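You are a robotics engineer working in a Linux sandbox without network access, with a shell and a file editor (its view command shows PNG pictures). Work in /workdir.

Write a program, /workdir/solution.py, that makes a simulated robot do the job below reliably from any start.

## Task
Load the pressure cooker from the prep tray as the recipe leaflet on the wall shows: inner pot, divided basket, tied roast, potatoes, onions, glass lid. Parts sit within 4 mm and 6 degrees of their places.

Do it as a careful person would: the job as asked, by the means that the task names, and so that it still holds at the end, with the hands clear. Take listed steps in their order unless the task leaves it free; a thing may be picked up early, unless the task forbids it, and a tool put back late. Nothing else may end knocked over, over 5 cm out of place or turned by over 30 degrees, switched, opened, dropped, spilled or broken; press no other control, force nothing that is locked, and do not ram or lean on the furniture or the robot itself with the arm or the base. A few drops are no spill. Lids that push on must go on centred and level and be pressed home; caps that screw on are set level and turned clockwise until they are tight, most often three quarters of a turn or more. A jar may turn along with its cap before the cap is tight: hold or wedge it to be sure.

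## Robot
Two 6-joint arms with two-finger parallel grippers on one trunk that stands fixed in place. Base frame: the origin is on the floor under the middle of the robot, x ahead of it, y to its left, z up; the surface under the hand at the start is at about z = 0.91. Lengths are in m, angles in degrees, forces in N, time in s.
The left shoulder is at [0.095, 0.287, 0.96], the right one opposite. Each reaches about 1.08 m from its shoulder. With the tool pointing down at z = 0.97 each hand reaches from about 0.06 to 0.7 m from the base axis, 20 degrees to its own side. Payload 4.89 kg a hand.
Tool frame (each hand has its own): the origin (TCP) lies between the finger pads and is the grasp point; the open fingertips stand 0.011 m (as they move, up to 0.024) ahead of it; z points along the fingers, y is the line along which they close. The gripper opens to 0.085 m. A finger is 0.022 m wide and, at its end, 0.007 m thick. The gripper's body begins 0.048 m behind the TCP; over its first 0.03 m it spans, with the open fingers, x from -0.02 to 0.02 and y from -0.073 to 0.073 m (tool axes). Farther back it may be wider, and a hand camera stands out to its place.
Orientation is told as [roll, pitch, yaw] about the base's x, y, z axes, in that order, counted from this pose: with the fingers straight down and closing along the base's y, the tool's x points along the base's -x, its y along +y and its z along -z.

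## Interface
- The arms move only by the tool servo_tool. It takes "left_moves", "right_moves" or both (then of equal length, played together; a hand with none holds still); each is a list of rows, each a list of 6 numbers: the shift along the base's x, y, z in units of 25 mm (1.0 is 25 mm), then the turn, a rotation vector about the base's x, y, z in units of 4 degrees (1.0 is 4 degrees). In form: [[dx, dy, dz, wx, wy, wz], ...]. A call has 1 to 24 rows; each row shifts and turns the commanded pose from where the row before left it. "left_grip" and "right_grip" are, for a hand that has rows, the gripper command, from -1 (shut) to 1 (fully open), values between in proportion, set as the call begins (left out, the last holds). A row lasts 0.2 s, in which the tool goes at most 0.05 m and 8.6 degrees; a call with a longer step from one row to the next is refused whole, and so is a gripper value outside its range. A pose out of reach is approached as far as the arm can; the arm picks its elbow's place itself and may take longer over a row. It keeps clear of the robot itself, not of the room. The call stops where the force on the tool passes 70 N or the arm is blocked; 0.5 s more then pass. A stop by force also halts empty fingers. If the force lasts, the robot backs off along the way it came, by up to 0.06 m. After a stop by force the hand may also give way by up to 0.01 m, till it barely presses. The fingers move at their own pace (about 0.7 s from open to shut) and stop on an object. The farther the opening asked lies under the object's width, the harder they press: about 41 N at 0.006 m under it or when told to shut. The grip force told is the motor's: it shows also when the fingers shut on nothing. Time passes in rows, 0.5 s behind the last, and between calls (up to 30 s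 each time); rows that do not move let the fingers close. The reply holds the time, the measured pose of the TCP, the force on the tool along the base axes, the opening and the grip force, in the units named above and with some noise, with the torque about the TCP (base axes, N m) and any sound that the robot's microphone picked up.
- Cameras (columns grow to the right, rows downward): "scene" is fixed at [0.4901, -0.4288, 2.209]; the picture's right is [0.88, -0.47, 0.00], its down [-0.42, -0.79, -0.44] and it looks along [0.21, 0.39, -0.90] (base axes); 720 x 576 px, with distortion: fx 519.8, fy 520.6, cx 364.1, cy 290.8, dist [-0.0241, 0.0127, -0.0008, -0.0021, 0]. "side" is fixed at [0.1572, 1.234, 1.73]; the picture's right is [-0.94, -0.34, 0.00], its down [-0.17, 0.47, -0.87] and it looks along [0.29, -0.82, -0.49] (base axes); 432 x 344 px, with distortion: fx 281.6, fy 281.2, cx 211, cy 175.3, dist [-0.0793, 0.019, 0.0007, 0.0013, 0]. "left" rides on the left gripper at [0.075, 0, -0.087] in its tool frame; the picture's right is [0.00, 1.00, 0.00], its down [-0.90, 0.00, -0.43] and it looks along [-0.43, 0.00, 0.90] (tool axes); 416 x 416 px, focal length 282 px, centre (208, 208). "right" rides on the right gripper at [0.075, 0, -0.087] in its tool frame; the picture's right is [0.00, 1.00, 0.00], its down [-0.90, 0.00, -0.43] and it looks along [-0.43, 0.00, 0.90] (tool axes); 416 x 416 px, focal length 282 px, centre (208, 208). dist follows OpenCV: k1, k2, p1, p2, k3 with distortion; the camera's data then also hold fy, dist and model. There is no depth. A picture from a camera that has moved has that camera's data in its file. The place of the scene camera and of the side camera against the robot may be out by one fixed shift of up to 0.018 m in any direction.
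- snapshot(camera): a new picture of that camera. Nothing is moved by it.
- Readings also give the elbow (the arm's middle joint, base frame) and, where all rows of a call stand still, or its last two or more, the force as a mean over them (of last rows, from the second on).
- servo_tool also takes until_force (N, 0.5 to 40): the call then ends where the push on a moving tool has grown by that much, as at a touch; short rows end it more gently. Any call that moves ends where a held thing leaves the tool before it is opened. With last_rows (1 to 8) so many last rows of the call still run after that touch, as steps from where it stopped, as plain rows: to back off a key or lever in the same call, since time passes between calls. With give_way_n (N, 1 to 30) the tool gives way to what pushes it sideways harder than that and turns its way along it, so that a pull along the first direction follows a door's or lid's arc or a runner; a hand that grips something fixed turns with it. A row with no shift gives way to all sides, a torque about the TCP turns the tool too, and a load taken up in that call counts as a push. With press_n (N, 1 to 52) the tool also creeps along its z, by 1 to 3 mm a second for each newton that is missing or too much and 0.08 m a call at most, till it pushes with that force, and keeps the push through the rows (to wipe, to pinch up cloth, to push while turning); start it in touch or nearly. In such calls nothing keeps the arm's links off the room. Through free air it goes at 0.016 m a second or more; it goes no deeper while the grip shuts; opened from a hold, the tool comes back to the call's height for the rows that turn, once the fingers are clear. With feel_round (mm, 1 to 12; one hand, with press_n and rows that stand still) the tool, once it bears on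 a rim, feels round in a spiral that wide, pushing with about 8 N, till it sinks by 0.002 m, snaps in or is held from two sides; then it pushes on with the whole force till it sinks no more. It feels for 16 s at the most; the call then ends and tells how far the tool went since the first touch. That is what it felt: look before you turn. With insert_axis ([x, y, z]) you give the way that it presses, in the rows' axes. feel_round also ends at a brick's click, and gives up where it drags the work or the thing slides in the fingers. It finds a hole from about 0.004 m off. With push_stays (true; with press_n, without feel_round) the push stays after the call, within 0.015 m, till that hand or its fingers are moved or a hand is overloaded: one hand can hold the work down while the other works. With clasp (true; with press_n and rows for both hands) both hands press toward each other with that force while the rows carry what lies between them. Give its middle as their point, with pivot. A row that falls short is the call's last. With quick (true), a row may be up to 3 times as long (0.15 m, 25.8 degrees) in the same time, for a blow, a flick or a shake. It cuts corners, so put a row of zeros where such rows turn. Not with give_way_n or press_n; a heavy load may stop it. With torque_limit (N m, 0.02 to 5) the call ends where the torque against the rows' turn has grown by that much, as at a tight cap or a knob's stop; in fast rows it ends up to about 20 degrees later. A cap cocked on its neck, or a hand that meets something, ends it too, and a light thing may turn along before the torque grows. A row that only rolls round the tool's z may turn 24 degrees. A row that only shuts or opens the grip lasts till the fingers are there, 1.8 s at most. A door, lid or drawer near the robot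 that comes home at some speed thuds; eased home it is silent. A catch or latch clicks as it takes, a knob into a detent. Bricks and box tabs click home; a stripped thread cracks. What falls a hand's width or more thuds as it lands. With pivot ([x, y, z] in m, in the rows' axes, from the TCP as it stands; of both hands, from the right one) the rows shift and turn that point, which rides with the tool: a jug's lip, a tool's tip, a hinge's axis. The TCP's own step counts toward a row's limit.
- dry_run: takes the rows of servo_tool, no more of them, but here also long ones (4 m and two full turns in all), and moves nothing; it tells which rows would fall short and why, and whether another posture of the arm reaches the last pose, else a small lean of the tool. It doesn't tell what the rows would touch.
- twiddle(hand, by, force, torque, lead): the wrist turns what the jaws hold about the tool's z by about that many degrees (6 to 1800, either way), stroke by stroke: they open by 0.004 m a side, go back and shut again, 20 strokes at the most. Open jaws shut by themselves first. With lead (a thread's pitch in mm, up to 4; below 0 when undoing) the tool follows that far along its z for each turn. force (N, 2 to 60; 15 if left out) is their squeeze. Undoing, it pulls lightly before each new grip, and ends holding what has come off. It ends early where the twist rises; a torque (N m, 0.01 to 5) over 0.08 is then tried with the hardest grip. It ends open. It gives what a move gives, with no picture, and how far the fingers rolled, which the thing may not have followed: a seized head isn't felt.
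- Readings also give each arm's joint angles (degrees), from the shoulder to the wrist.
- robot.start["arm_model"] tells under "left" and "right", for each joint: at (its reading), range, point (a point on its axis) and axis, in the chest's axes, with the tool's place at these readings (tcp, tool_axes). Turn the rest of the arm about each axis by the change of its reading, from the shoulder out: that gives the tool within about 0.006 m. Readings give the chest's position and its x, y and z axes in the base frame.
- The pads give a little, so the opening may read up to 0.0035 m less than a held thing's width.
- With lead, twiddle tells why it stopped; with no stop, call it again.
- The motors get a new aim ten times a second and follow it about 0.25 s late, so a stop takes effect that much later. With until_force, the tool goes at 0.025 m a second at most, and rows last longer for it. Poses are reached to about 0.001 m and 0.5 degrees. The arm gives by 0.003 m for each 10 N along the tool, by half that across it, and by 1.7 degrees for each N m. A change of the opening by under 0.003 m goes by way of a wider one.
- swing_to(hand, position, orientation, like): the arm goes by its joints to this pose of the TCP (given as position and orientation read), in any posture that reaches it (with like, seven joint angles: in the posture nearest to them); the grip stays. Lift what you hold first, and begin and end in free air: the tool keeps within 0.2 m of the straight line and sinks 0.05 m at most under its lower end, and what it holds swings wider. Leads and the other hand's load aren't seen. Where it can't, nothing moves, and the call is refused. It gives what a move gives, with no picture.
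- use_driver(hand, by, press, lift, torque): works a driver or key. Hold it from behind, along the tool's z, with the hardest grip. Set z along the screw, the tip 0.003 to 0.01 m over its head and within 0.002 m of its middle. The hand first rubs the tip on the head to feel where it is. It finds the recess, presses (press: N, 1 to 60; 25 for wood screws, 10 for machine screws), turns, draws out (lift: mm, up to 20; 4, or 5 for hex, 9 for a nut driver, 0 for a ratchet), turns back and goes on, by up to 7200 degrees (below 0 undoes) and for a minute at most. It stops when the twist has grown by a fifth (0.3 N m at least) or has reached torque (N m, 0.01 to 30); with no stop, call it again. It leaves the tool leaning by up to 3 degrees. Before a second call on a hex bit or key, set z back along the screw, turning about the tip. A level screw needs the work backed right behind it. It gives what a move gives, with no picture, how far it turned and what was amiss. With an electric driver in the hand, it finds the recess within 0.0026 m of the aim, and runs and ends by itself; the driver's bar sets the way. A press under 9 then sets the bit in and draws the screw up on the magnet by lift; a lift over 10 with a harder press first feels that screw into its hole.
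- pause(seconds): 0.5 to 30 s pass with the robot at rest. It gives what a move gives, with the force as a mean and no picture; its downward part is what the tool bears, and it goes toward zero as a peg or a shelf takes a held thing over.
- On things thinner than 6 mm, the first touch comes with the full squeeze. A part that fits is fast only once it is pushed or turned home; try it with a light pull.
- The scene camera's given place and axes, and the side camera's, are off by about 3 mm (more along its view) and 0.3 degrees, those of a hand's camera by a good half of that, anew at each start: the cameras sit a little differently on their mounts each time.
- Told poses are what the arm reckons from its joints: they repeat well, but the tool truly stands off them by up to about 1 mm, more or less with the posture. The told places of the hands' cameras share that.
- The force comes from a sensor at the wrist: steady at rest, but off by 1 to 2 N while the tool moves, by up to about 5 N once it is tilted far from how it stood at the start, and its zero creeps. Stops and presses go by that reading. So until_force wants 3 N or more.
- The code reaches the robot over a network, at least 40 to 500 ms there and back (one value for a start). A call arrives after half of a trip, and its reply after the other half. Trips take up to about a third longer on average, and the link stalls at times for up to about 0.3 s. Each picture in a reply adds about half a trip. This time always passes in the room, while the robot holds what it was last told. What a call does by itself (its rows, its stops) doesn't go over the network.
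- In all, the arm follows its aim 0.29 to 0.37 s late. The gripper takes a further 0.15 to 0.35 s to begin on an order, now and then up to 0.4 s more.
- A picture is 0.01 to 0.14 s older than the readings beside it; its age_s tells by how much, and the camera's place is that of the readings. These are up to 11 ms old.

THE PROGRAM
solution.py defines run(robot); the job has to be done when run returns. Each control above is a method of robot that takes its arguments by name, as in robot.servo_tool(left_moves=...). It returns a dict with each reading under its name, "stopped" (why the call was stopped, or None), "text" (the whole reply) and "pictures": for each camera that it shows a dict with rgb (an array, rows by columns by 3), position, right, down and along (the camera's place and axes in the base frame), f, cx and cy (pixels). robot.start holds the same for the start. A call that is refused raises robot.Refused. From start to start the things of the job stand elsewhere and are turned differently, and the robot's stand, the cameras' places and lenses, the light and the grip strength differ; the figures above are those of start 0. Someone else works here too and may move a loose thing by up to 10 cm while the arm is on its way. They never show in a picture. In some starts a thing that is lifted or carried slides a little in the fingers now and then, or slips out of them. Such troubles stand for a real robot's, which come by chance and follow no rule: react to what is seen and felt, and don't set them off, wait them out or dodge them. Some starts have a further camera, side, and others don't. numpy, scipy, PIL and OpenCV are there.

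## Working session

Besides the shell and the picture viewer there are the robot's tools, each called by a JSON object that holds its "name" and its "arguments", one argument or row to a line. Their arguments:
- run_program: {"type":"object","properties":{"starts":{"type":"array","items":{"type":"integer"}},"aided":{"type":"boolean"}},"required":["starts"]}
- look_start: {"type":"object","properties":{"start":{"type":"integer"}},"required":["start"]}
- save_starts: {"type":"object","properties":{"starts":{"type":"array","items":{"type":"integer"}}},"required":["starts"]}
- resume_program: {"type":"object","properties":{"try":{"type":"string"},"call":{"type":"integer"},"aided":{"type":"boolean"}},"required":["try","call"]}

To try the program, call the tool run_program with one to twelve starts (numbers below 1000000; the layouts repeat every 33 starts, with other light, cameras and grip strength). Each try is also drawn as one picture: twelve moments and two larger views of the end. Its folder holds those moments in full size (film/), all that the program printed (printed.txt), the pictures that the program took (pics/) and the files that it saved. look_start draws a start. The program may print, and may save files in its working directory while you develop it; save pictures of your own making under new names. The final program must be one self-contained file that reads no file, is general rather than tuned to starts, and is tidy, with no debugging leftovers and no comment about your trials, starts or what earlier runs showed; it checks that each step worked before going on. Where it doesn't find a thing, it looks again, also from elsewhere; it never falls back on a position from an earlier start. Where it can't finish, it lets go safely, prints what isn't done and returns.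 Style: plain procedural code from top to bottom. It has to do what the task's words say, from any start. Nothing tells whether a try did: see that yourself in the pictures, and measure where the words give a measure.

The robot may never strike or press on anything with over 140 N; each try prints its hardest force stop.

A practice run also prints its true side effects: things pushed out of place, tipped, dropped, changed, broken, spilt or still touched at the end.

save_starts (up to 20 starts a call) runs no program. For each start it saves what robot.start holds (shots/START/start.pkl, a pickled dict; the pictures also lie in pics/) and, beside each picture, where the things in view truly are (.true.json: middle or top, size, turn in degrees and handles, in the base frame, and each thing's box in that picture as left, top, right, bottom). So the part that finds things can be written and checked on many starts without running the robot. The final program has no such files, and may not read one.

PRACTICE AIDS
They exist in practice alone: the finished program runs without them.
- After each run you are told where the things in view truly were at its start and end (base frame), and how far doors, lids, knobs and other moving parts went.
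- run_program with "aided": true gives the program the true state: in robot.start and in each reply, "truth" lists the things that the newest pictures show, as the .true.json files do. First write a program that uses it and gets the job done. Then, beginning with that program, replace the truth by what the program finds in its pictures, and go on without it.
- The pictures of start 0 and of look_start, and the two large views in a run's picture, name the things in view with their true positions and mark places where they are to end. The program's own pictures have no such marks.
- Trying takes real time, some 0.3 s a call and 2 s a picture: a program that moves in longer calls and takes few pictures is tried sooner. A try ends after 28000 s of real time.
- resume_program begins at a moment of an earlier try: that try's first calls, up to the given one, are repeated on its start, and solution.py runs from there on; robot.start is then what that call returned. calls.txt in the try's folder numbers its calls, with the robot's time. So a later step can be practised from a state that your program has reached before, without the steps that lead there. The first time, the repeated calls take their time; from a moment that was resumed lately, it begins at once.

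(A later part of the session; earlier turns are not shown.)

```bash
cd /workdir && wc -l dev/sol.py dev/hook.py && sed -n 1,420p dev/sol.py
```

```text
 1062 dev/sol.py
   68 dev/hook.py
 1130 total
"""Load the pressure cooker: inner pot, basket, two dividers, roast, potatoes, onions, glass lid.

Things are found by fitting outline models to the edges in the hand cameras' pictures. A hand's turn is the
robot's roll, pitch and yaw: at zero the fingers point along -z, close along y and have the camera at -x.
"""
import itertools
from types import SimpleNamespace

import cv2
import numpy as np
from scipy.spatial.transform import Rotation

UP = np.array([0.0, 0.0, 1.0])
TCP = np.zeros(3)
CAMERA = np.array([-0.075, 0.0, 0.087])
SIGHT = np.array([0.4305, 0.0, -0.9026])
SHOULDERS = {'left': np.array([0.06, 0.42, 0.96]), 'right': np.array([0.06, -0.42, 0.96])}
PARKS = {'left': np.array([0.42, 0.5, 1.36]), 'right': np.array([0.3, -0.62, 1.3])}
REACH = 0.808
OPEN = 0.085
COUNTER = 0.91
CLEAR = 1.22  # at this height of the TCP an empty hand passes over the cooker
POT_RIM, BASKET_FOOT, DIVIDER_FOOT, LID_FOOT = 1.161, 1.0, 1.014, 1.1545  # heights once loaded
ROAST_AXIS, VEGETABLE_MIDDLE = 1.042, 1.035
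FACET = 18  # the pot's wall and the lid's skirt have flats this many degrees apart


class Mishap(Exception):
    """A step went wrong; another try may mend it."""


class Missing(Exception):
    """A thing is nowhere to be seen."""


# ---------------------------------------------------------------- geometry

def rpy(roll, pitch, yaw):
    return Rotation.from_euler('xyz', [roll, pitch, yaw], degrees=True)


def heading(yaw):
    return np.array([np.cos(np.radians(yaw)), np.sin(np.radians(yaw)), 0.0])


def at(place, height):
    return np.array([place[0], place[1], height])


def spot(place, yaw, along, across, height):
    return at(place + along * heading(yaw) + across * heading(yaw + 90), height)


def unit(vector):
    return vector / np.linalg.norm(vector)


def gap(one, other):
    """The level distance between two places."""
    return np.hypot(one[0] - other[0], one[1] - other[1])


def axis_yaw(yaw):
    """The yaw, within -90 to 90, of something that looks the same from both ends."""
    return (yaw + 90) % 180 - 90


def tip_length(width):
    """How far the fingertips stand ahead of the TCP at this opening."""
    return 0.024 - 0.0572 * (1 - np.cos(np.arcsin((width / 2 - 0.005) / 0.0572)))


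# ---------------------------------------------------------------- pictures

def project(view, points):
    local = (points - view.eye) @ view.axes.T
    return local[..., :2] / np.maximum(local[..., 2:], 1e-3) * view.f + view.centre


def sample(image, pixels):
    """Interpolated values of an image at an array of pixels; 0 outside of it."""
    flat = pixels.reshape(-1, 2).astype(np.float32)
    padded = np.resize(flat, (-(-len(flat) // 1024), 1024, 2))
    values = cv2.remap(image, padded, None, cv2.INTER_LINEAR).reshape(-1, *image.shape[2:])
    return values[:len(flat)].reshape(pixels.shape[:-1] + image.shape[2:])


def gripper_mask(view, width):
    """1 where a hand camera sees past its own gripper, else 0."""
    half, tip = width / 2, -tip_length(width)
    finger = [(0.011, half + y, tip + z) for y in (0, 0.0135) for z in (0, 0.04)]
    links = [(0.019, half + 0.002, tip + 0.043), (0.014, half + 0.014, tip + 0.03), (0.014, half + 0.033, tip + 0.047),
             (0.014, 0.066 + 0.24 * half, 0.06 + 0.55 * half), (0.019, 0.006, 0.08)]
    palm = [(0.015, y, z) for y in (-0.001, 0.033) for z in (0.046, 0.08)]
    free = np.ones(view.tones.shape[:2], np.float32)
    for part, side in itertools.product((finger, links, palm), (1, -1)):
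        corners = view.tcp + view.turn.apply(np.vstack([np.array(part) * [x, side, 1] for x in (1, -1)]))
        cv2.fillConvexPoly(free, cv2.convexHull(project(view, corners).astype(np.int32)), 0)
    return cv2.erode(free, np.ones((7, 7)), borderValue=0)


def make_view(picture, tcp, turn, width, mount, counter):
    """A picture, as log brightness, redness and yellowness, with its camera and the counter's tones in it."""
    red, green, blue = np.log(picture['rgb'].astype(np.float32) + 10).transpose(2, 0, 1)
    view = SimpleNamespace(tones=np.dstack([(red + green + blue) / 3, red - green, green - blue]), edges={},
                           eye=np.array(picture['position']) + turn.apply(mount), tcp=tcp, turn=turn,
                           axes=np.array([picture['right'], picture['down'], picture['along']]),
                           f=picture['f'], centre=np.array([picture['cx'], picture['cy']]), counter=counter)
    view.free = gripper_mask(view, width)
    return view


SIDED_CUES = {'dark': [1, 0, 0], 'light': [-1, 0, 0], 'red': [0, -1, 0], 'pale': [0, 1, 0]}
PLAIN_CUES = {'any': [1, 1.5, 1.5], 'tint': [1, 6, 5]}


def edge_field(view, cue, blur):
    """Edges evened out for contrast: for a sided cue they point away from that side, else their angle is doubled."""
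    if (cue, blur) not in view.edges:
        tones = cv2.GaussianBlur(view.tones * np.float32({**SIDED_CUES, **PLAIN_CUES}[cue]), (0, 0), blur)
        dv, du = np.gradient(tones, axis=(0, 1))
        power = (du ** 2 + dv ** 2).sum(2)
        if cue in PLAIN_CUES:
            field = np.dstack([(du ** 2 - dv ** 2).sum(2), 2 * (du * dv).sum(2)]) / np.sqrt(power + 1e-9)[..., None]
        else:
            field = np.dstack([du.sum(2), dv.sum(2)])
        level = np.sqrt(cv2.GaussianBlur(power, (0, 0), 2 + 2 * blur)) + 0.03 / blur
        view.edges[cue, blur] = field / level[..., None]
    return view.edges[cue, blur]


def mount_error(views):
    """Where a camera sits against its told place, from the light strips on the sides of the open finger pads."""
    along, across = np.linspace(-0.004, 0.0235, 20), np.linspace(0.045, 0.0485, 12)
    strip = [(np.full(20, 0.044), along, (-1, 0)), (np.full(20, 0.0495), along, (1, 0)),
             (across, np.full(12, 0.0255), (0, 1))]
    best = np.zeros(3)
    for blur, step, span in ((2.0, 0.0008, 8), (0.8, 0.0002, 5)):
        shifts = best + step * np.array(list(itertools.product(range(-span, span + 1), repeat=3)))
        scores = np.zeros(len(shifts))
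        for view, (y, z, (ny, nz)), side in itertools.product(views, strip, (1, -1)):
            points = np.c_[np.full(len(y), -0.011), side * y, z]
            beside = points[0] + 0.001 * np.array([0, side * ny, nz])
            first, last, outer = project(view, view.tcp + view.turn.apply([points[0], points[-1], beside]))
            normal = unit((last - first)[::-1] * [1, -1])
            normal *= np.sign(normal @ (outer - first))
            pixels = project(view, view.tcp + (points - shifts[:, None]) @ view.turn.as_matrix().T)
            scores += (sample(edge_field(view, 'light', blur), pixels) @ normal).sum(1)
        best = shifts[scores.argmax()]
    return best


def counter_tones(views):
    """The usual tones of the front of the counter."""
    grid = np.array([[x, y, COUNTER] for x in np.arange(0.33, 0.62, 0.01) for y in np.arange(-0.6, 1.0, 0.01)])
    tones = [sample(view.tones, project(view, grid))[sample(view.free, project(view, grid)) > 0.99] for view in views]
    return np.median(np.vstack(tones), 0)


# ---------------------------------------------------------------- outline models

def outline(cue, length, width=None, corner=None, top=0.0, bottom=None, swell=0.0, across=None, count=72):
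    """A level circle (length is its radius) or rounded box (half sizes), swollen all round by swell.

    With across, the box lies crosswise at that distance along the thing's own x.
    """
    width = length if width is None else width
    corner = width if corner is None else corner
    angles = np.linspace(0, 2 * np.pi, 720, endpoint=False) + 1e-3
    normals = np.c_[np.cos(angles), np.sin(angles)]
    path = np.sign(normals) * [length - corner, width - corner] + corner * normals
    swollen = path + swell * normals
    steps = np.linalg.norm(np.roll(swollen, -1, axis=0) - swollen, axis=1)
    marks = (np.arange(count) + 0.5) / count * steps.sum()
    x, y, nx, ny = (np.interp(marks, np.cumsum(steps) - steps, values, period=steps.sum())
                    for values in (*path.T, *normals.T))
    if across is not None:
        x, y, nx, ny = across - y, x, -ny, nx
    return SimpleNamespace(cue=cue, points=np.c_[x, y, np.full(count, top)], normals=np.c_[nx, ny, np.zeros(count)],
                           depth=0.0 if bottom is None else top - bottom, swell=swell)


def without_sides(part):
    """Only the two ends of an oblong outline."""
    kept = np.abs(part.normals[:, 0]) > 0.3
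    part.points, part.normals = part.points[kept], part.normals[kept]
    return part


def trace(part, view, places, turns):
    """Pixels and outward picture normals of an outline for many poses at once."""
    eyes = np.einsum('cji,cj->ci', turns, view.eye - places)
    rays = part.points - eyes[:, None]
    rays[..., 2] -= part.depth * ((rays * part.normals).sum(2) < 0)
    outward = np.cross(np.cross(part.normals, UP), rays)
    outward /= np.linalg.norm(outward, axis=2, keepdims=True)
    to_camera = (view.axes @ turns).transpose(0, 2, 1)
    local = (rays + part.swell * outward) @ to_camera
    normals = (outward @ to_camera)[..., :2]
    pixels = local[..., :2] / np.maximum(local[..., 2:], 1e-3) * view.f + view.centre
    return pixels, normals / np.linalg.norm(normals, axis=2, keepdims=True)


def match(model, views, places, turns, blur=0.8):
    """How well the model's outlines lie on edges, for many places and turns at once."""
    places = np.atleast_2d(places)
    turns = np.broadcast_to(turns.as_matrix(), (len(places), 3, 3))
    total, seen = np.zeros(len(places)), np.zeros(len(places))
    for view, part in itertools.product(views, model):
        near = (np.abs(project(view, places) - view.centre) < 2 * view.centre).all(1)
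        if not near.any():
            continue
        pixels, normals = trace(part, view, places[near], turns[near])
        if part.cue in PLAIN_CUES:
            normals = np.dstack([normals[..., 0] ** 2 - normals[..., 1] ** 2, 2 * normals[..., 0] * normals[..., 1]])
        free = sample(view.free, pixels)
        total[near] += (free * (sample(edge_field(view, part.cue, blur), pixels) * normals).sum(2)).sum(1)
        seen[near] += free.sum(1)
    return total / np.maximum(seen, 0.6 * sum(len(part.points) for part in model))


def refine(model, views, place, turn, twists, pivot=None, span=1):
    """Climb to the best match nearby along twists (rows of a shift and a turn about the pivot), first span wide."""
    pivot = place if pivot is None else pivot
    for blur, scale in ((2.0, 1), (1.3, 0.5), (0.8, 0.2), (0.8, 0.07)):
        for _ in range(8):
            counts = sorted(range(-span, span + 1), key=abs)
            moves = scale * np.array(list(itertools.product(counts, repeat=len(twists)))) @ twists
            swings = Rotation.from_rotvec(moves[:, 3:], degrees=True)
            places = pivot + swings.apply(place - pivot) + moves[:, :3]
            scores = match(model, views, places, swings * turn, blur)
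            best, span = int(scores.argmax()), 1
            place, turn, pivot = places[best], swings[best] * turn, pivot + moves[best, :3]
            if best == 0:
                break
    return SimpleNamespace(place=place, turn=turn, yaw=turn.as_euler('xyz', degrees=True)[2], score=scores[best])


SHIFTS = np.array([[0.002, 0, 0, 0, 0, 0], [0, 0.002, 0, 0, 0, 0]])
SPIN = np.array([[0, 0, 0, 0, 0, 2.0]])
SHIFTS_AND_SPIN = np.vstack([SHIFTS, SPIN])


def line(yaw):
    """The twists of a fit that may only shift along yaw."""
    return np.array([np.r_[0.002 * heading(yaw), 0, 0, 0]])


# model: outlines about the thing's origin; rest: the origin's height on the counter; good: the least score of a fit;
# twists: how a fit may vary; blur: of the first search, in pixels; skin: a height over the origin and the range of
# tones there against the counter's; area: where it is sought, as a middle and half sizes from the cooker; look: the
# height over the origin, distance, elevation and azimuth of a close look; hover: the height of the last look and the
# share of its score that the fit must keep there; opening: of the fingers as they come; widths: as they hold it.
COOKER = SimpleNamespace(
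    name='cooker', model=[outline('dark', 0.1151, top=-0.0013, count=120)],
    rest=1.152, good=0.7, twists=SHIFTS, blur=3.0, skin=None, area=((0.8, 0.25), (0.2, 0.4)), look=(0.0, 0.28, 70, 0))
HANDLES = [outline('dark', 0.0473, 0.015, top=-0.0127, across=x, count=48) for x in (0.15, -0.15)]
POT = SimpleNamespace(
    name='inner pot', model=[outline('any', 0.1205), outline('any', 0.1081, top=-0.004, count=96)],
    rest=1.075, good=0.55, twists=SHIFTS, blur=3.0, skin=None, area=((-0.28, 0.36), (0.18, 0.25)),
    look=(0.0, 0.3, 80, 0), hover=(0.11, 0.17), opening=0.04, widths=(0.007, 0.016))
HELD_POT = [outline('any', 0.1205, count=360), outline('any', 0.1081, top=-0.004, count=360),
            outline('light', 0.08, top=-0.163, count=96), outline('light', 0.1, top=-0.163, count=96)]
BASKET = SimpleNamespace(
    name='basket', model=[outline('any', 0.097, top=0.069, count=96)]
    + [outline('red', 0.0152, 0.0004, 0.0003, 0.127, 0.1115, 0.0037, across=x, count=36) for x in (0.09, -0.09)],
    rest=0.913, good=0.55, twists=SHIFTS_AND_SPIN, blur=3.0, skin=None, area=((-0.31, 0.05), (0.18, 0.25)),
    look=(0.066, 0.27, 80, 0), hover=(0.07, 0.6), opening=0.035, widths=(0.005, 0.011))
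LOADED_BASKET = BASKET.model[:1] + [outline('tint', 0.0152, 0.0004, 0.0003, 0.127, 0.1115, 0.0037, across=x, count=36)
                                    for x in (0.09, -0.09)]
DIVIDER = SimpleNamespace(
    name='divider', model=[outline('red', 0.0175, 0.0015, 0.0003, 0.079, 0.055, 0.0024, count=48)],
    rest=0.914, good=0.8, twists=SHIFTS_AND_SPIN, blur=2.0, skin=(0.07, (-2.0, 0.4, -0.3), (0.6, 1.6, 0.16)),
    area=((-0.3, -0.18), (0.18, 0.2)), look=(0.066, 0.2, 75, 0), hover=(0.06, 0.6), opening=0.03, widths=(0.005, 0.011))
ROAST = SimpleNamespace(
    name='roast', model=[outline(cue, 0.0505, 0.0115, 0.004, 0.0075, -0.0075, 0.0163) for cue in ('red', 'any')]
    + [outline('pale', 0.011, 0.0014, 0.0003, top=0.028, across=0.024 * k, count=16) for k in range(-2, 3)],
    rest=0.942, good=0.48, twists=SHIFTS_AND_SPIN, blur=3.0, skin=(0.0, (-2.0, 0.15, -0.35), (0.6, 1.2, 0.15)),
    area=((-0.31, -0.27), (0.18, 0.2)), look=(0.0, 0.22, 75, 0), hover=(0.07, 0.6), opening=OPEN, widths=(0.048, 0.064))
LOADED_ROAST = [without_sides(outline('tint', 0.0505, 0.0115, 0.004, 0.0075, -0.0075, 0.0163, count=200))]
POTATO = SimpleNamespace(
    name='potato', model=[outline('red', 0.0001, top=-0.001, swell=0.0226, count=48)],
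    rest=0.934, good=0.7, twists=SHIFTS, blur=2.0, skin=(0.0, (-1.2, 0.26, -0.25), (0.6, 0.7, 0.13)),
    area=((-0.31, -0.42), (0.21, 0.32)), look=(0.0, 0.22, 70, 0), hover=(0.06, 0.6), opening=0.062, widths=(0.038, 0.05))
ONION = SimpleNamespace(
    name='onion', model=[outline('tint', 0.0003, top=-0.0025, swell=0.0225, count=48)],
    rest=0.935, good=0.65, twists=SHIFTS, blur=2.0, skin=(0.0, (-0.6, -0.2, -0.13), (1.2, 0.08, 0.16)),
    area=((-0.31, -0.42), (0.21, 0.32)), look=(0.0, 0.22, 70, 0), hover=(0.06, 0.6), opening=0.062, widths=(0.038, 0.05))
LOADED_VEGETABLE = [outline('tint', 0.0001, top=-0.0015, swell=0.0226, count=48)]
LID = SimpleNamespace(
    name='lid', model=[outline('any', 0.1205, top=0.0104, count=96),
                       outline('dark', 0.0166, top=0.0426, bottom=0.024, swell=0.006, count=48)],
    rest=0.91, good=0.55, twists=SHIFTS, blur=3.0, skin=(0.045, (-4.0, -0.4, -0.6), (-0.6, 0.2, 0.2)),
    area=((-0.08, 0.3), (0.25, 0.18)), look=(0.02, 0.33, 55, 25), hover=(0.07, 0.6), opening=0.065, widths=(0.035, 0.05))
VENT = [outline('dark', 0.0022, top=0.017, count=24)]


def has_skin(thing, view, places):
    """Which of these places have the thing's colour."""
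    height, low, high = thing.skin
    pixels = project(view, places + height * UP)
    tones = sample(cv2.blur(view.tones, (3, 3) if thing is DIVIDER else (9, 9)), pixels) - view.counter
    return (sample(view.free, pixels) > 0.5) & (tones > low).all(1) & (tones < high).all(1)


def search(thing, views, middle, half_sizes):
    """Fits, best first, of what looks like the thing in a level rectangle."""
    step = 0.003 * thing.blur * (views[0].eye[2] - middle[2]) + 0.0005
    xs, ys = (np.arange(-half, half, step) for half in half_sizes)
    grid = middle + [[x, y, 0] for x in xs for y in ys]
    if thing.skin:
        grid = grid[np.any([has_skin(thing, view, grid) for view in views], 0)]
    if not len(grid):
        return []
    turned = len(thing.twists) > 2
    rough, yaws = thing.model[:1] if turned else thing.model, range(-90, 90, 15) if turned and thing.skin else [0]
    scores = np.max([match(rough, views, grid, rpy(0, 0, yaw), thing.blur) for yaw in yaws], 0)
    turns = Rotation.from_rotvec(np.outer(range(-90, 90, 3) if turned else [0], UP), degrees=True)
    fits = []
    while len(fits) < 8 and scores.max() > 0.1:
        place = grid[scores.argmax()]
        scores[np.linalg.norm(grid - place, axis=1) < 0.02] = 0
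        best = match(thing.model, views, np.tile(place, (len(turns), 1)), turns, thing.blur).argmax()
        fits.append(refine(thing.model, views, place, turns[int(best)], thing.twists, span=2))
    return distinct(fits)


def distinct(fits):
    """The fits, best first, without those that repeat a better one."""
    fits = sorted(fits, key=lambda fit: -fit.score)
    return [fit for n, fit in enumerate(fits) if all(gap(fit.place, other.place) > 0.03 for other in fits[:n])]


# ---------------------------------------------------------------- moving

def pose(job, hand):
    return np.array(job.now[hand + '_position']), rpy(*job.now[hand + '_orientation'])


def stretch(hand, tcp, turn):
    """How far the upper arm and the forearm must span for this pose."""
    fingers, side = turn.apply(-UP), np.sign(SHOULDERS[hand][1])
    wrist = tcp - 0.242 * fingers - SHOULDERS[hand]
    swing = np.arctan2(wrist[1], wrist[0]) + side * np.arcsin(min(1, 0.134 / np.hypot(wrist[0], wrist[1])))
    normal = heading(np.degrees(swing) + 90)
    return np.linalg.norm(wrist + side * 0.134 * normal - 0.1 * unit(np.cross(fingers, normal)))


def within_reach(hand, point, turn, offset):
    """The pose that brings the hand's offset to point, leaning outward no more than the arm needs."""
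    axis = unit(np.cross(point - SHOULDERS[hand], UP))
    for lean in np.arange(0, 45, 0.25):
        leaned = Rotation.from_rotvec(lean * axis, degrees=True) * turn
        if stretch(hand, point - leaned.apply(offset), leaned) <= REACH:
            break
    return point - leaned.apply(offset), leaned


def least_pitch(point, yaw, offset=TCP):
    """The pitch nearest to upright at which the left hand brings its offset to point."""
    turns = {pitch: rpy(0, pitch, yaw) for pitch in range(0, -40, -1)}
    return next((pitch for pitch, turn in turns.items()
                 if stretch('left', point - turn.apply(offset), turn) < REACH - 0.002), -40)


def rows_between(poses):
    return np.array([np.r_[(b[0] - a[0]) / 0.025, (b[1] * a[1].inv()).as_rotvec(degrees=True) / 4]
                     for a, b in zip(poses, poses[1:])])


def servo(job, hand, rows, **options):
    """Play rows; tell whether the touch that was asked for ended them."""
    job.now = job.robot.servo_tool(**{hand + '_moves': np.array(rows, float).tolist()}, **options)
    stopped = job.now['stopped']
    if stopped and 'as much as was asked' not in stopped:
        raise Mishap(stopped)
    return bool(stopped)


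def move(job, hand, point, turn=None, offset=TCP, step=0.04, guard=None):
    """Bring a point of the hand straight to point, step a row; tell how far short a touch of guard N stopped it."""
    turn = job.turns[hand] = job.turns[hand] if turn is None else turn
    start = pose(job, hand)
    origin, angles = start[0] + start[1].apply(offset), start[1].as_euler('xyz', degrees=True)
    swing = turn.as_euler('xyz', degrees=True) - angles
    count, excess = 1, 1
    while True:
        count = int(np.ceil(count * excess))
        shares = np.arange(1, count + 1) / count
        if guard is None:
            shares -= 0.1 * np.sin(2 * np.pi * shares)
        poses = [start] + [within_reach(hand, origin + share * (point - origin), rpy(*angles + share * swing), offset)
                           for share in shares]
        rows = rows_between(poses + poses[-1:])
        excess = (np.linalg.norm(rows.reshape(-1, 2, 3), axis=2) * [0.025 / step, 0.5]).max()
        if excess <= 1.02 or count > 150:
            break
    options = {} if guard is None else {'until_force': guard}
    touched = any(servo(job, hand, rows[first:first + 24], **options) for first in range(0, len(rows), 24))
    short = np.linalg.norm(pose(job, hand)[0] - poses[-1][0])
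    if short > 0.01 and not touched:
        raise Mishap('the arm does not reach there')
    return short if touched else 0.0


def shift(job, hand, by, step=0.015):
    move(job, hand, pose(job, hand)[0] + by, step=step)


def travel(job, hand, point, turn, offset=TCP, height=CLEAR, step=0.04):
    """Go to a pose; unless it is near, by way of a height at which the hand clears everything."""
    here, there = pose(job, hand)[0], point - turn.apply(offset)
    if gap(here, there) > 0.13:
        if here[2] < height - 0.005:
            move(job, hand, at(here, height), step=step)
        if there[2] < height - 0.005:
            move(job, hand, at(there, height), turn, step=step)
    move(job, hand, point, turn, offset, step)
```

```bash
cd /workdir && sed -n 420,760p dev/sol.py
```

```text
def lower(job, hand, point, turn=None, offset=TCP, step=0.004, guard=6):
    """Feel the way to point, going on after a mere brush; tell how far short of it the hand stays."""
    short = move(job, hand, point, turn, offset, step, guard)
    for _ in range(3):
        if short < 0.002:
            break
        short, before = move(job, hand, point, turn, offset, step, guard), short
        if before - short < 0.001:
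            break
    return short


def set_grip(job, hand, width):
    if abs(job.now[hand + '_gripper_width'] - width) > 0.001 or job.now[hand + '_grip_force'] > 5:
        servo(job, hand, [np.zeros(6)], **{hand + '_grip': min(1.0, width / 0.0425 - 1)})


def park(job, hand):
    travel(job, hand, PARKS[hand], rpy(0, 0, 0))


# ---------------------------------------------------------------- finding

def photo(job, hand):
    picture = job.robot.snapshot(camera=hand)['pictures'][hand]
    return make_view(picture, *pose(job, hand), job.now[hand + '_gripper_width'], job.mounts[hand], job.counter[hand])


def survey(job):
    """Look along the counter with both hands, each time from elsewhere; calibrate their cameras and note leads."""
    ahead, aside = ((0.43, 0.0), (0.38, 0.08), (0.48, -0.08))[job.surveys % 3]
    job.surveys += 1
    overview = []
    park(job, 'right')
    for hand, stops in (('left', (0.72, 0.44, 0.16)), ('right', (-0.15, -0.45))):
        views, job.mounts[hand] = [], np.zeros(3)
        for y in stops:
            travel(job, hand, np.array([ahead, y + aside, 1.4]), rpy(0, 0, 0))
            set_grip(job, hand, OPEN)
            views.append(photo(job, hand))
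        park(job, hand)
        job.mounts[hand], job.counter[hand] = mount_error(views), counter_tones(views)
        for view in views:
            view.eye, view.counter = view.eye + view.turn.apply(job.mounts[hand]), job.counter[hand]
        overview += views
    cooker = job.cooker
    if cooker is None:
        job.leads[COOKER.name] = sightings(COOKER, overview, np.zeros(3))
        if not job.leads[COOKER.name]:
            return
        cooker = job.leads[COOKER.name][0]
    for thing in (POT, BASKET, DIVIDER, ROAST, POTATO, ONION, LID):
        job.leads[thing.name] = sightings(thing, overview, cooker)


def sightings(thing, views, origin):
    """The places, most likely first, at which distant views show such a thing."""
    middle, half_sizes = thing.area
    fits = search(thing, views, at(origin[:2] + middle, thing.rest), half_sizes)
    return [fit.place for fit in fits if fit.score > 0.8 * thing.good]


def look_at(job, hand, point, distance, elevation, azimuth):
    travel(job, hand, point, rpy(0, elevation - 64.5, azimuth), CAMERA + distance * SIGHT)
    set_grip(job, hand, OPEN)
    return photo(job, hand)


def look_closely(job, hand, thing, guess):
    """The fit of the thing nearest to guess, from a picture centred on it; None if there is none."""
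    height, *standpoint = thing.look
    for _ in range(3):
        view = look_at(job, hand, at(guess, thing.rest + height), *standpoint)
        fits = [fit for fit in search(thing, [view], at(guess, thing.rest), (0.13, 0.13)) if fit.score > thing.good]
        if not fits:
            return None
        fit = min(fits, key=lambda fit: gap(fit.place, guess))
        fit.view = view
        if gap(fit.place, guess) < 0.03:
            return fit
        guess = fit.place
    return None


def take_turn(job, thing, place):
    """The left hand does the loading; the right one fetches vegetables that lie too far off for it."""
    hand = 'right' if thing in (POTATO, ONION) and gap(place, SHOULDERS['left']) > 0.81 else 'left'
    if hand != job.hand:
        park(job, job.hand)
        job.hand = hand
    return hand


def find(job, thing):
    """Bring a hand over such a thing and give its fit; when the leads run out, survey the counter again."""
    for again in range(3):
        if again:
            survey(job)
        leads = job.leads.get(thing.name, [])
        while leads:
            fit = look_closely(job, take_turn(job, thing, leads[0]), thing, leads[0])
            if fit is None:
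                leads.pop(0)
                continue
            leads[0] = fit.place
            if job.hand == take_turn(job, thing, fit.place):
                return fit
    raise Missing(f'no {thing.name} is to be seen')


def look_at_cooker(job):
    take_turn(job, COOKER, job.cooker)
    return look_at(job, 'left', job.cooker, *COOKER.look[1:])


def peek(job, across=0.0):
    """A picture of the inside of the pot, from just over its rim."""
    take_turn(job, COOKER, job.cooker)
    place = spot(job.cooker, job.yaw, -0.01, across, CLEAR)
    travel(job, 'left', place, rpy(0, 0, job.yaw))
    set_grip(job, 'left', OPEN)
    lower(job, 'left', at(place, 1.17), step=0.01, guard=8)
    view = photo(job, 'left')
    move(job, 'left', place, step=0.015)
    return view


# ---------------------------------------------------------------- holding

def grasp(job, thing, fit, point, turn, depth):
    """Take hold with the hand's point depth ahead of the TCP at point, after a last look from just above.

    Gives the hold: the hand's pose, and the thing's origin and turn in the hand's axes.
    """
    hand, offset = job.hand, -depth * UP
    travel(job, hand, point + turn.apply(thing.hover[0] * UP), turn, offset)
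    set_grip(job, hand, thing.opening)
    view = photo(job, hand)
    latest = refine(thing.model, [fit.view, view], fit.place, fit.turn, thing.twists)
    if match(thing.model, [view], latest.place, latest.turn)[0] < thing.hover[1] * fit.score:
        raise Mishap(f'the {thing.name} is no longer where it was seen')
    change = latest.turn * fit.turn.inv()
    point, turn = latest.place + change.apply(point - fit.place), change * turn
    move(job, hand, point + turn.apply((thing.hover[0] - 0.02) * UP), turn, offset, step=0.015)
    if move(job, hand, point, turn, offset, step=0.005, guard=8) > 0.003:
        raise Mishap(f'the fingers met something on their way to the {thing.name}')
    tcp, turn = within_reach(hand, point, turn, offset)
    job.hold = SimpleNamespace(thing=thing, tcp=tcp, turn=turn, offset=turn.inv().apply(latest.place - tcp),
                               twist=turn.inv() * latest.turn)
    squeeze(job, thing)
    job.hold.width = job.now[hand + '_gripper_width']
    check_hold(job)
    return job.hold


def squeeze(job, thing):
    """Shut the fingers: on the roast only until they hold it, since it is soft."""
    for width in np.arange(0.052, 0.0485, -0.0008) if thing is ROAST else [0.0]:
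        servo(job, job.hand, np.zeros((2, 6)), **{job.hand + '_grip': width / 0.0425 - 1})
        if job.now[job.hand + '_grip_force'] > 17:
            break


def holding(job):
    return job.now[job.hand + '_gripper_width'] > 0.003 and job.now[job.hand + '_grip_force'] > 8


def check_hold(job):
    thing, width = job.hold.thing, job.now[job.hand + '_gripper_width']
    if not holding(job) or not thing.widths[0] < width < thing.widths[1]:
        raise Mishap(f'the {thing.name} is not held as it should be')
    if thing is POT and width > job.hold.width + 0.0015:
        raise Mishap('the pot has slid in the fingers as far as its lip')


def lift(job, height):
    """Ease the held thing off its support and raise the TCP to height."""
    job.lifted = True
    shift(job, job.hand, 0.03 * UP, step=0.01)
    check_hold(job)
    move(job, job.hand, at(job.hold.tcp, height), step=0.025)
    check_hold(job)


def release(job, width, height=CLEAR):
    set_grip(job, job.hand, width)
    job.hold = None
    here = pose(job, job.hand)[0]
    move(job, job.hand, at(here, min(here[2] + 0.04, height)), step=0.01)
    move(job, job.hand, at(here, height), step=0.025)


def let_go(job):
    """After a mishap: put back what is still held, open the fingers no more than is needed and raise the hand."""
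    hand, hold, on_support = job.hand, job.hold, not job.lifted
    if hold and job.lifted and holding(job):
        try:
            travel(job, hand, hold.tcp + 0.07 * UP, hold.turn, height=1.37, step=0.025)
            lower(job, hand, hold.tcp)
            on_support = True
        except Mishap as mishap:
            print(f'While putting the {hold.thing.name} back: {mishap}')
    width = job.now[hand + '_gripper_width'] + 0.012 * (job.now[hand + '_grip_force'] > 5)
    if hold and (on_support or hold.thing is POT):
        width = max(width, hold.thing.opening)
    release(job, min(OPEN, width), max(CLEAR, pose(job, hand)[0][2]))


def reachable(job, poses):
    """Whether the hand can pass through these poses."""
    poses = [pose(job, job.hand)] + poses
    return 'every row is in reach' in job.robot.dry_run(**{job.hand + '_moves': rows_between(poses).tolist()})['text']


# ---------------------------------------------------------------- the steps

def find_cooker(job):
    fit = find(job, COOKER)
    yaws = np.arange(-45, 45, 0.5)
    turns = Rotation.from_rotvec(np.outer(yaws + 90, UP), degrees=True)
    job.cooker = fit.place
    job.yaw = yaws[match(HANDLES, [fit.view], np.tile(fit.place, (len(yaws), 1)), turns, 1.3).argmax()]


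def cooker_found(job):
    return job.cooker is not None


def note_miss(job, name, miss, turned=0.0):
    """Keep, for the report at the end, how far a thing stays off its place."""
    job.flaws.pop(name, None)
    if miss > 0.004 or abs(turned) > 6:
        job.flaws[name] = f'{miss * 1000:.0f} mm and {abs(turned):.0f} degrees off'


def pot_grip(fit, azimuth):
    """Where the fingertips go, and the hand's turn, for the pot's wall on the side that faces away from azimuth."""
    turn = rpy(-11.5, 0, 90 + azimuth)
    return fit.place - 0.051 * UP - 0.11 * heading(azimuth) - turn.apply([0, 0.005, 0]), turn


def put_pot(job):
    """Take the pot by a flat of its near wall and lower it until the outer finger meets the cooker's ring."""
    fit = find(job, POT)
    for middle in range(0, -60, -FACET):
        point, turn = pot_grip(fit, middle)
        if reachable(job, [(point + turn.apply(back * UP), turn) for back in (0.15, 0.024)]):
            break
    for azimuth in (middle, middle - FACET / 3, middle - 2 * FACET / 3):
        if job.hold:
            release(job, POT.opening, 1.13)
        hold = grasp(job, POT, fit, *pot_grip(fit, azimuth), 0.024)
        if job.now['left_gripper_width'] < 0.0107:
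            break
    tcp, turn = pose(job, 'left')
    swung = refine(HELD_POT, [photo(job, 'left')], at(tcp + 0.109 * heading(azimuth), POT.rest), fit.turn,
                   line(azimuth + 90), span=5)
    hold.offset[0] = turn.inv().apply(swung.place - tcp)[0]
    lift(job, 1.315)
    turn = rpy(-11.5, 0, 90 + job.yaw - FACET / 2)
    move(job, 'left', np.array([min(tcp[0], job.cooker[0] - 0.11), job.cooker[1], 1.315]), turn, step=0.025)
    check_hold(job)
    bottom = hold.offset + hold.twist.apply([0.0, 0.0, -0.165])
    if move(job, 'left', job.cooker + 0.025 * UP, turn, bottom, step=0.02, guard=12) > 0.003:
        raise Mishap('the pot hangs too low to pass over the cooker')
    if lower(job, 'left', job.cooker - 0.08 * UP, turn, bottom, step=0.005) > 0.005:
        raise Mishap('the pot catches on the cooker')
    move(job, 'left', job.cooker - 0.15 * UP, turn, bottom, step=0.003, guard=5)
    shift(job, 'left', 0.002 * UP)
    for width in np.arange(0.0135, 0.036, 0.0035):
        set_grip(job, 'left', width)
    release(job, 0.04)


def pot_placed(job, slack=0.0015):
    """Whether the pot is in the cooker; if it is off the middle, it is first slid there by its rim."""
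    azimuth = job.yaw - FACET / 2
    for tries_left in range(3, -1, -1):
        view = look_at_cooker(job)
        fit = refine(POT.model, [view], at(job.cooker, POT_RIM), rpy(0, 0, 0), SHIFTS, span=4)
        if match(POT.model[:1], [view], fit.place, fit.turn)[0] < 0.66:
            return False
        job.pot = fit.place
        if gap(job.pot, job.cooker) < slack or not tries_left:
            break
        tcp = at(job.pot - 0.1118 * heading(azimuth), 1.178)
        slide(job, tcp, rpy(0, 0, 90 + azimuth), (0.03, 0), job.pot, job.cooker)
    note_miss(job, POT.name, gap(job.pot, job.cooker))
    return True


def slide(job, tcp, turn, widths, place, goal, spin=0.0):
    """Pinch a thing that stands in the cooker, ease its weight, and shift its middle from place to goal with a spin.

    The widths are the fingers' as they come and go, and the one that they are to shut to.
    """
    offset = turn.inv().apply(at(place, tcp[2]) - tcp)
    travel(job, 'left', at(tcp, 1.2), turn)
    set_grip(job, 'left', widths[0])
    if lower(job, 'left', tcp, step=0.005, guard=6) < 0.003:
        set_grip(job, 'left', widths[1])
        move(job, 'left', at(place, tcp[2] + 0.0017), turn, offset)
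        move(job, 'left', at(goal, tcp[2] + 0.0017), rpy(0, 0, spin) * turn, offset, step=0.002)
        move(job, 'left', at(goal, tcp[2]), offset=offset)
    release(job, widths[0])


def put_basket(job):
    """Take the basket by its near grip and stand it in the pot with the grips front and back."""
    fit = find(job, BASKET)
    yaw = axis_yaw(fit.yaw)
    side = 1 if yaw < 0 else -1
    hold = grasp(job, BASKET, fit, spot(fit.place, yaw, -0.09, 0, 1.031), rpy(0, 0, yaw + 90 * side), 0.024)
    lift(job, 1.33)
    turn, middle = rpy(0, 0, job.yaw + 90 * side), (job.cooker + job.pot) / 2
    move(job, 'left', spot(middle, job.yaw, -0.33, 0, 1.33), turn, step=0.025)
    check_hold(job)
    move(job, 'left', at(middle, 1.195), turn, hold.offset, step=0.025)
    if lower(job, 'left', at(middle, 1.075), turn, hold.offset, step=0.005) > 0.01:
        raise Mishap('the basket catches on the pot')
    turn = rpy(0, 3, 0) * turn
    lower(job, 'left', spot(middle, job.yaw, -0.001, 0, 1.05), turn, hold.offset, step=0.005)
    lower(job, 'left', spot(middle, job.yaw, -0.001, 0, BASKET_FOOT), turn, hold.offset, step=0.003, guard=5)
    shift(job, 'left', 0.002 * UP)
    release(job, 0.015)


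def see_basket(job, view):
    fit = refine(LOADED_BASKET, [view], job.basket.place, job.basket.turn, SHIFTS_AND_SPIN, span=4)
    if fit.score > 0.72:
        job.basket = fit
    return fit is job.basket


def basket_placed(job, slack=0.0017):
    """Whether the basket stands in the pot; if it is off its place, it is first slid there by its far grip's ends."""
    pot_placed(job, slack)
    middle = at((job.cooker + job.pot) / 2, BASKET_FOOT)
    job.basket = SimpleNamespace(place=middle, turn=rpy(0, 0, job.yaw))
    for tries_left in range(3, -1, -1):
```

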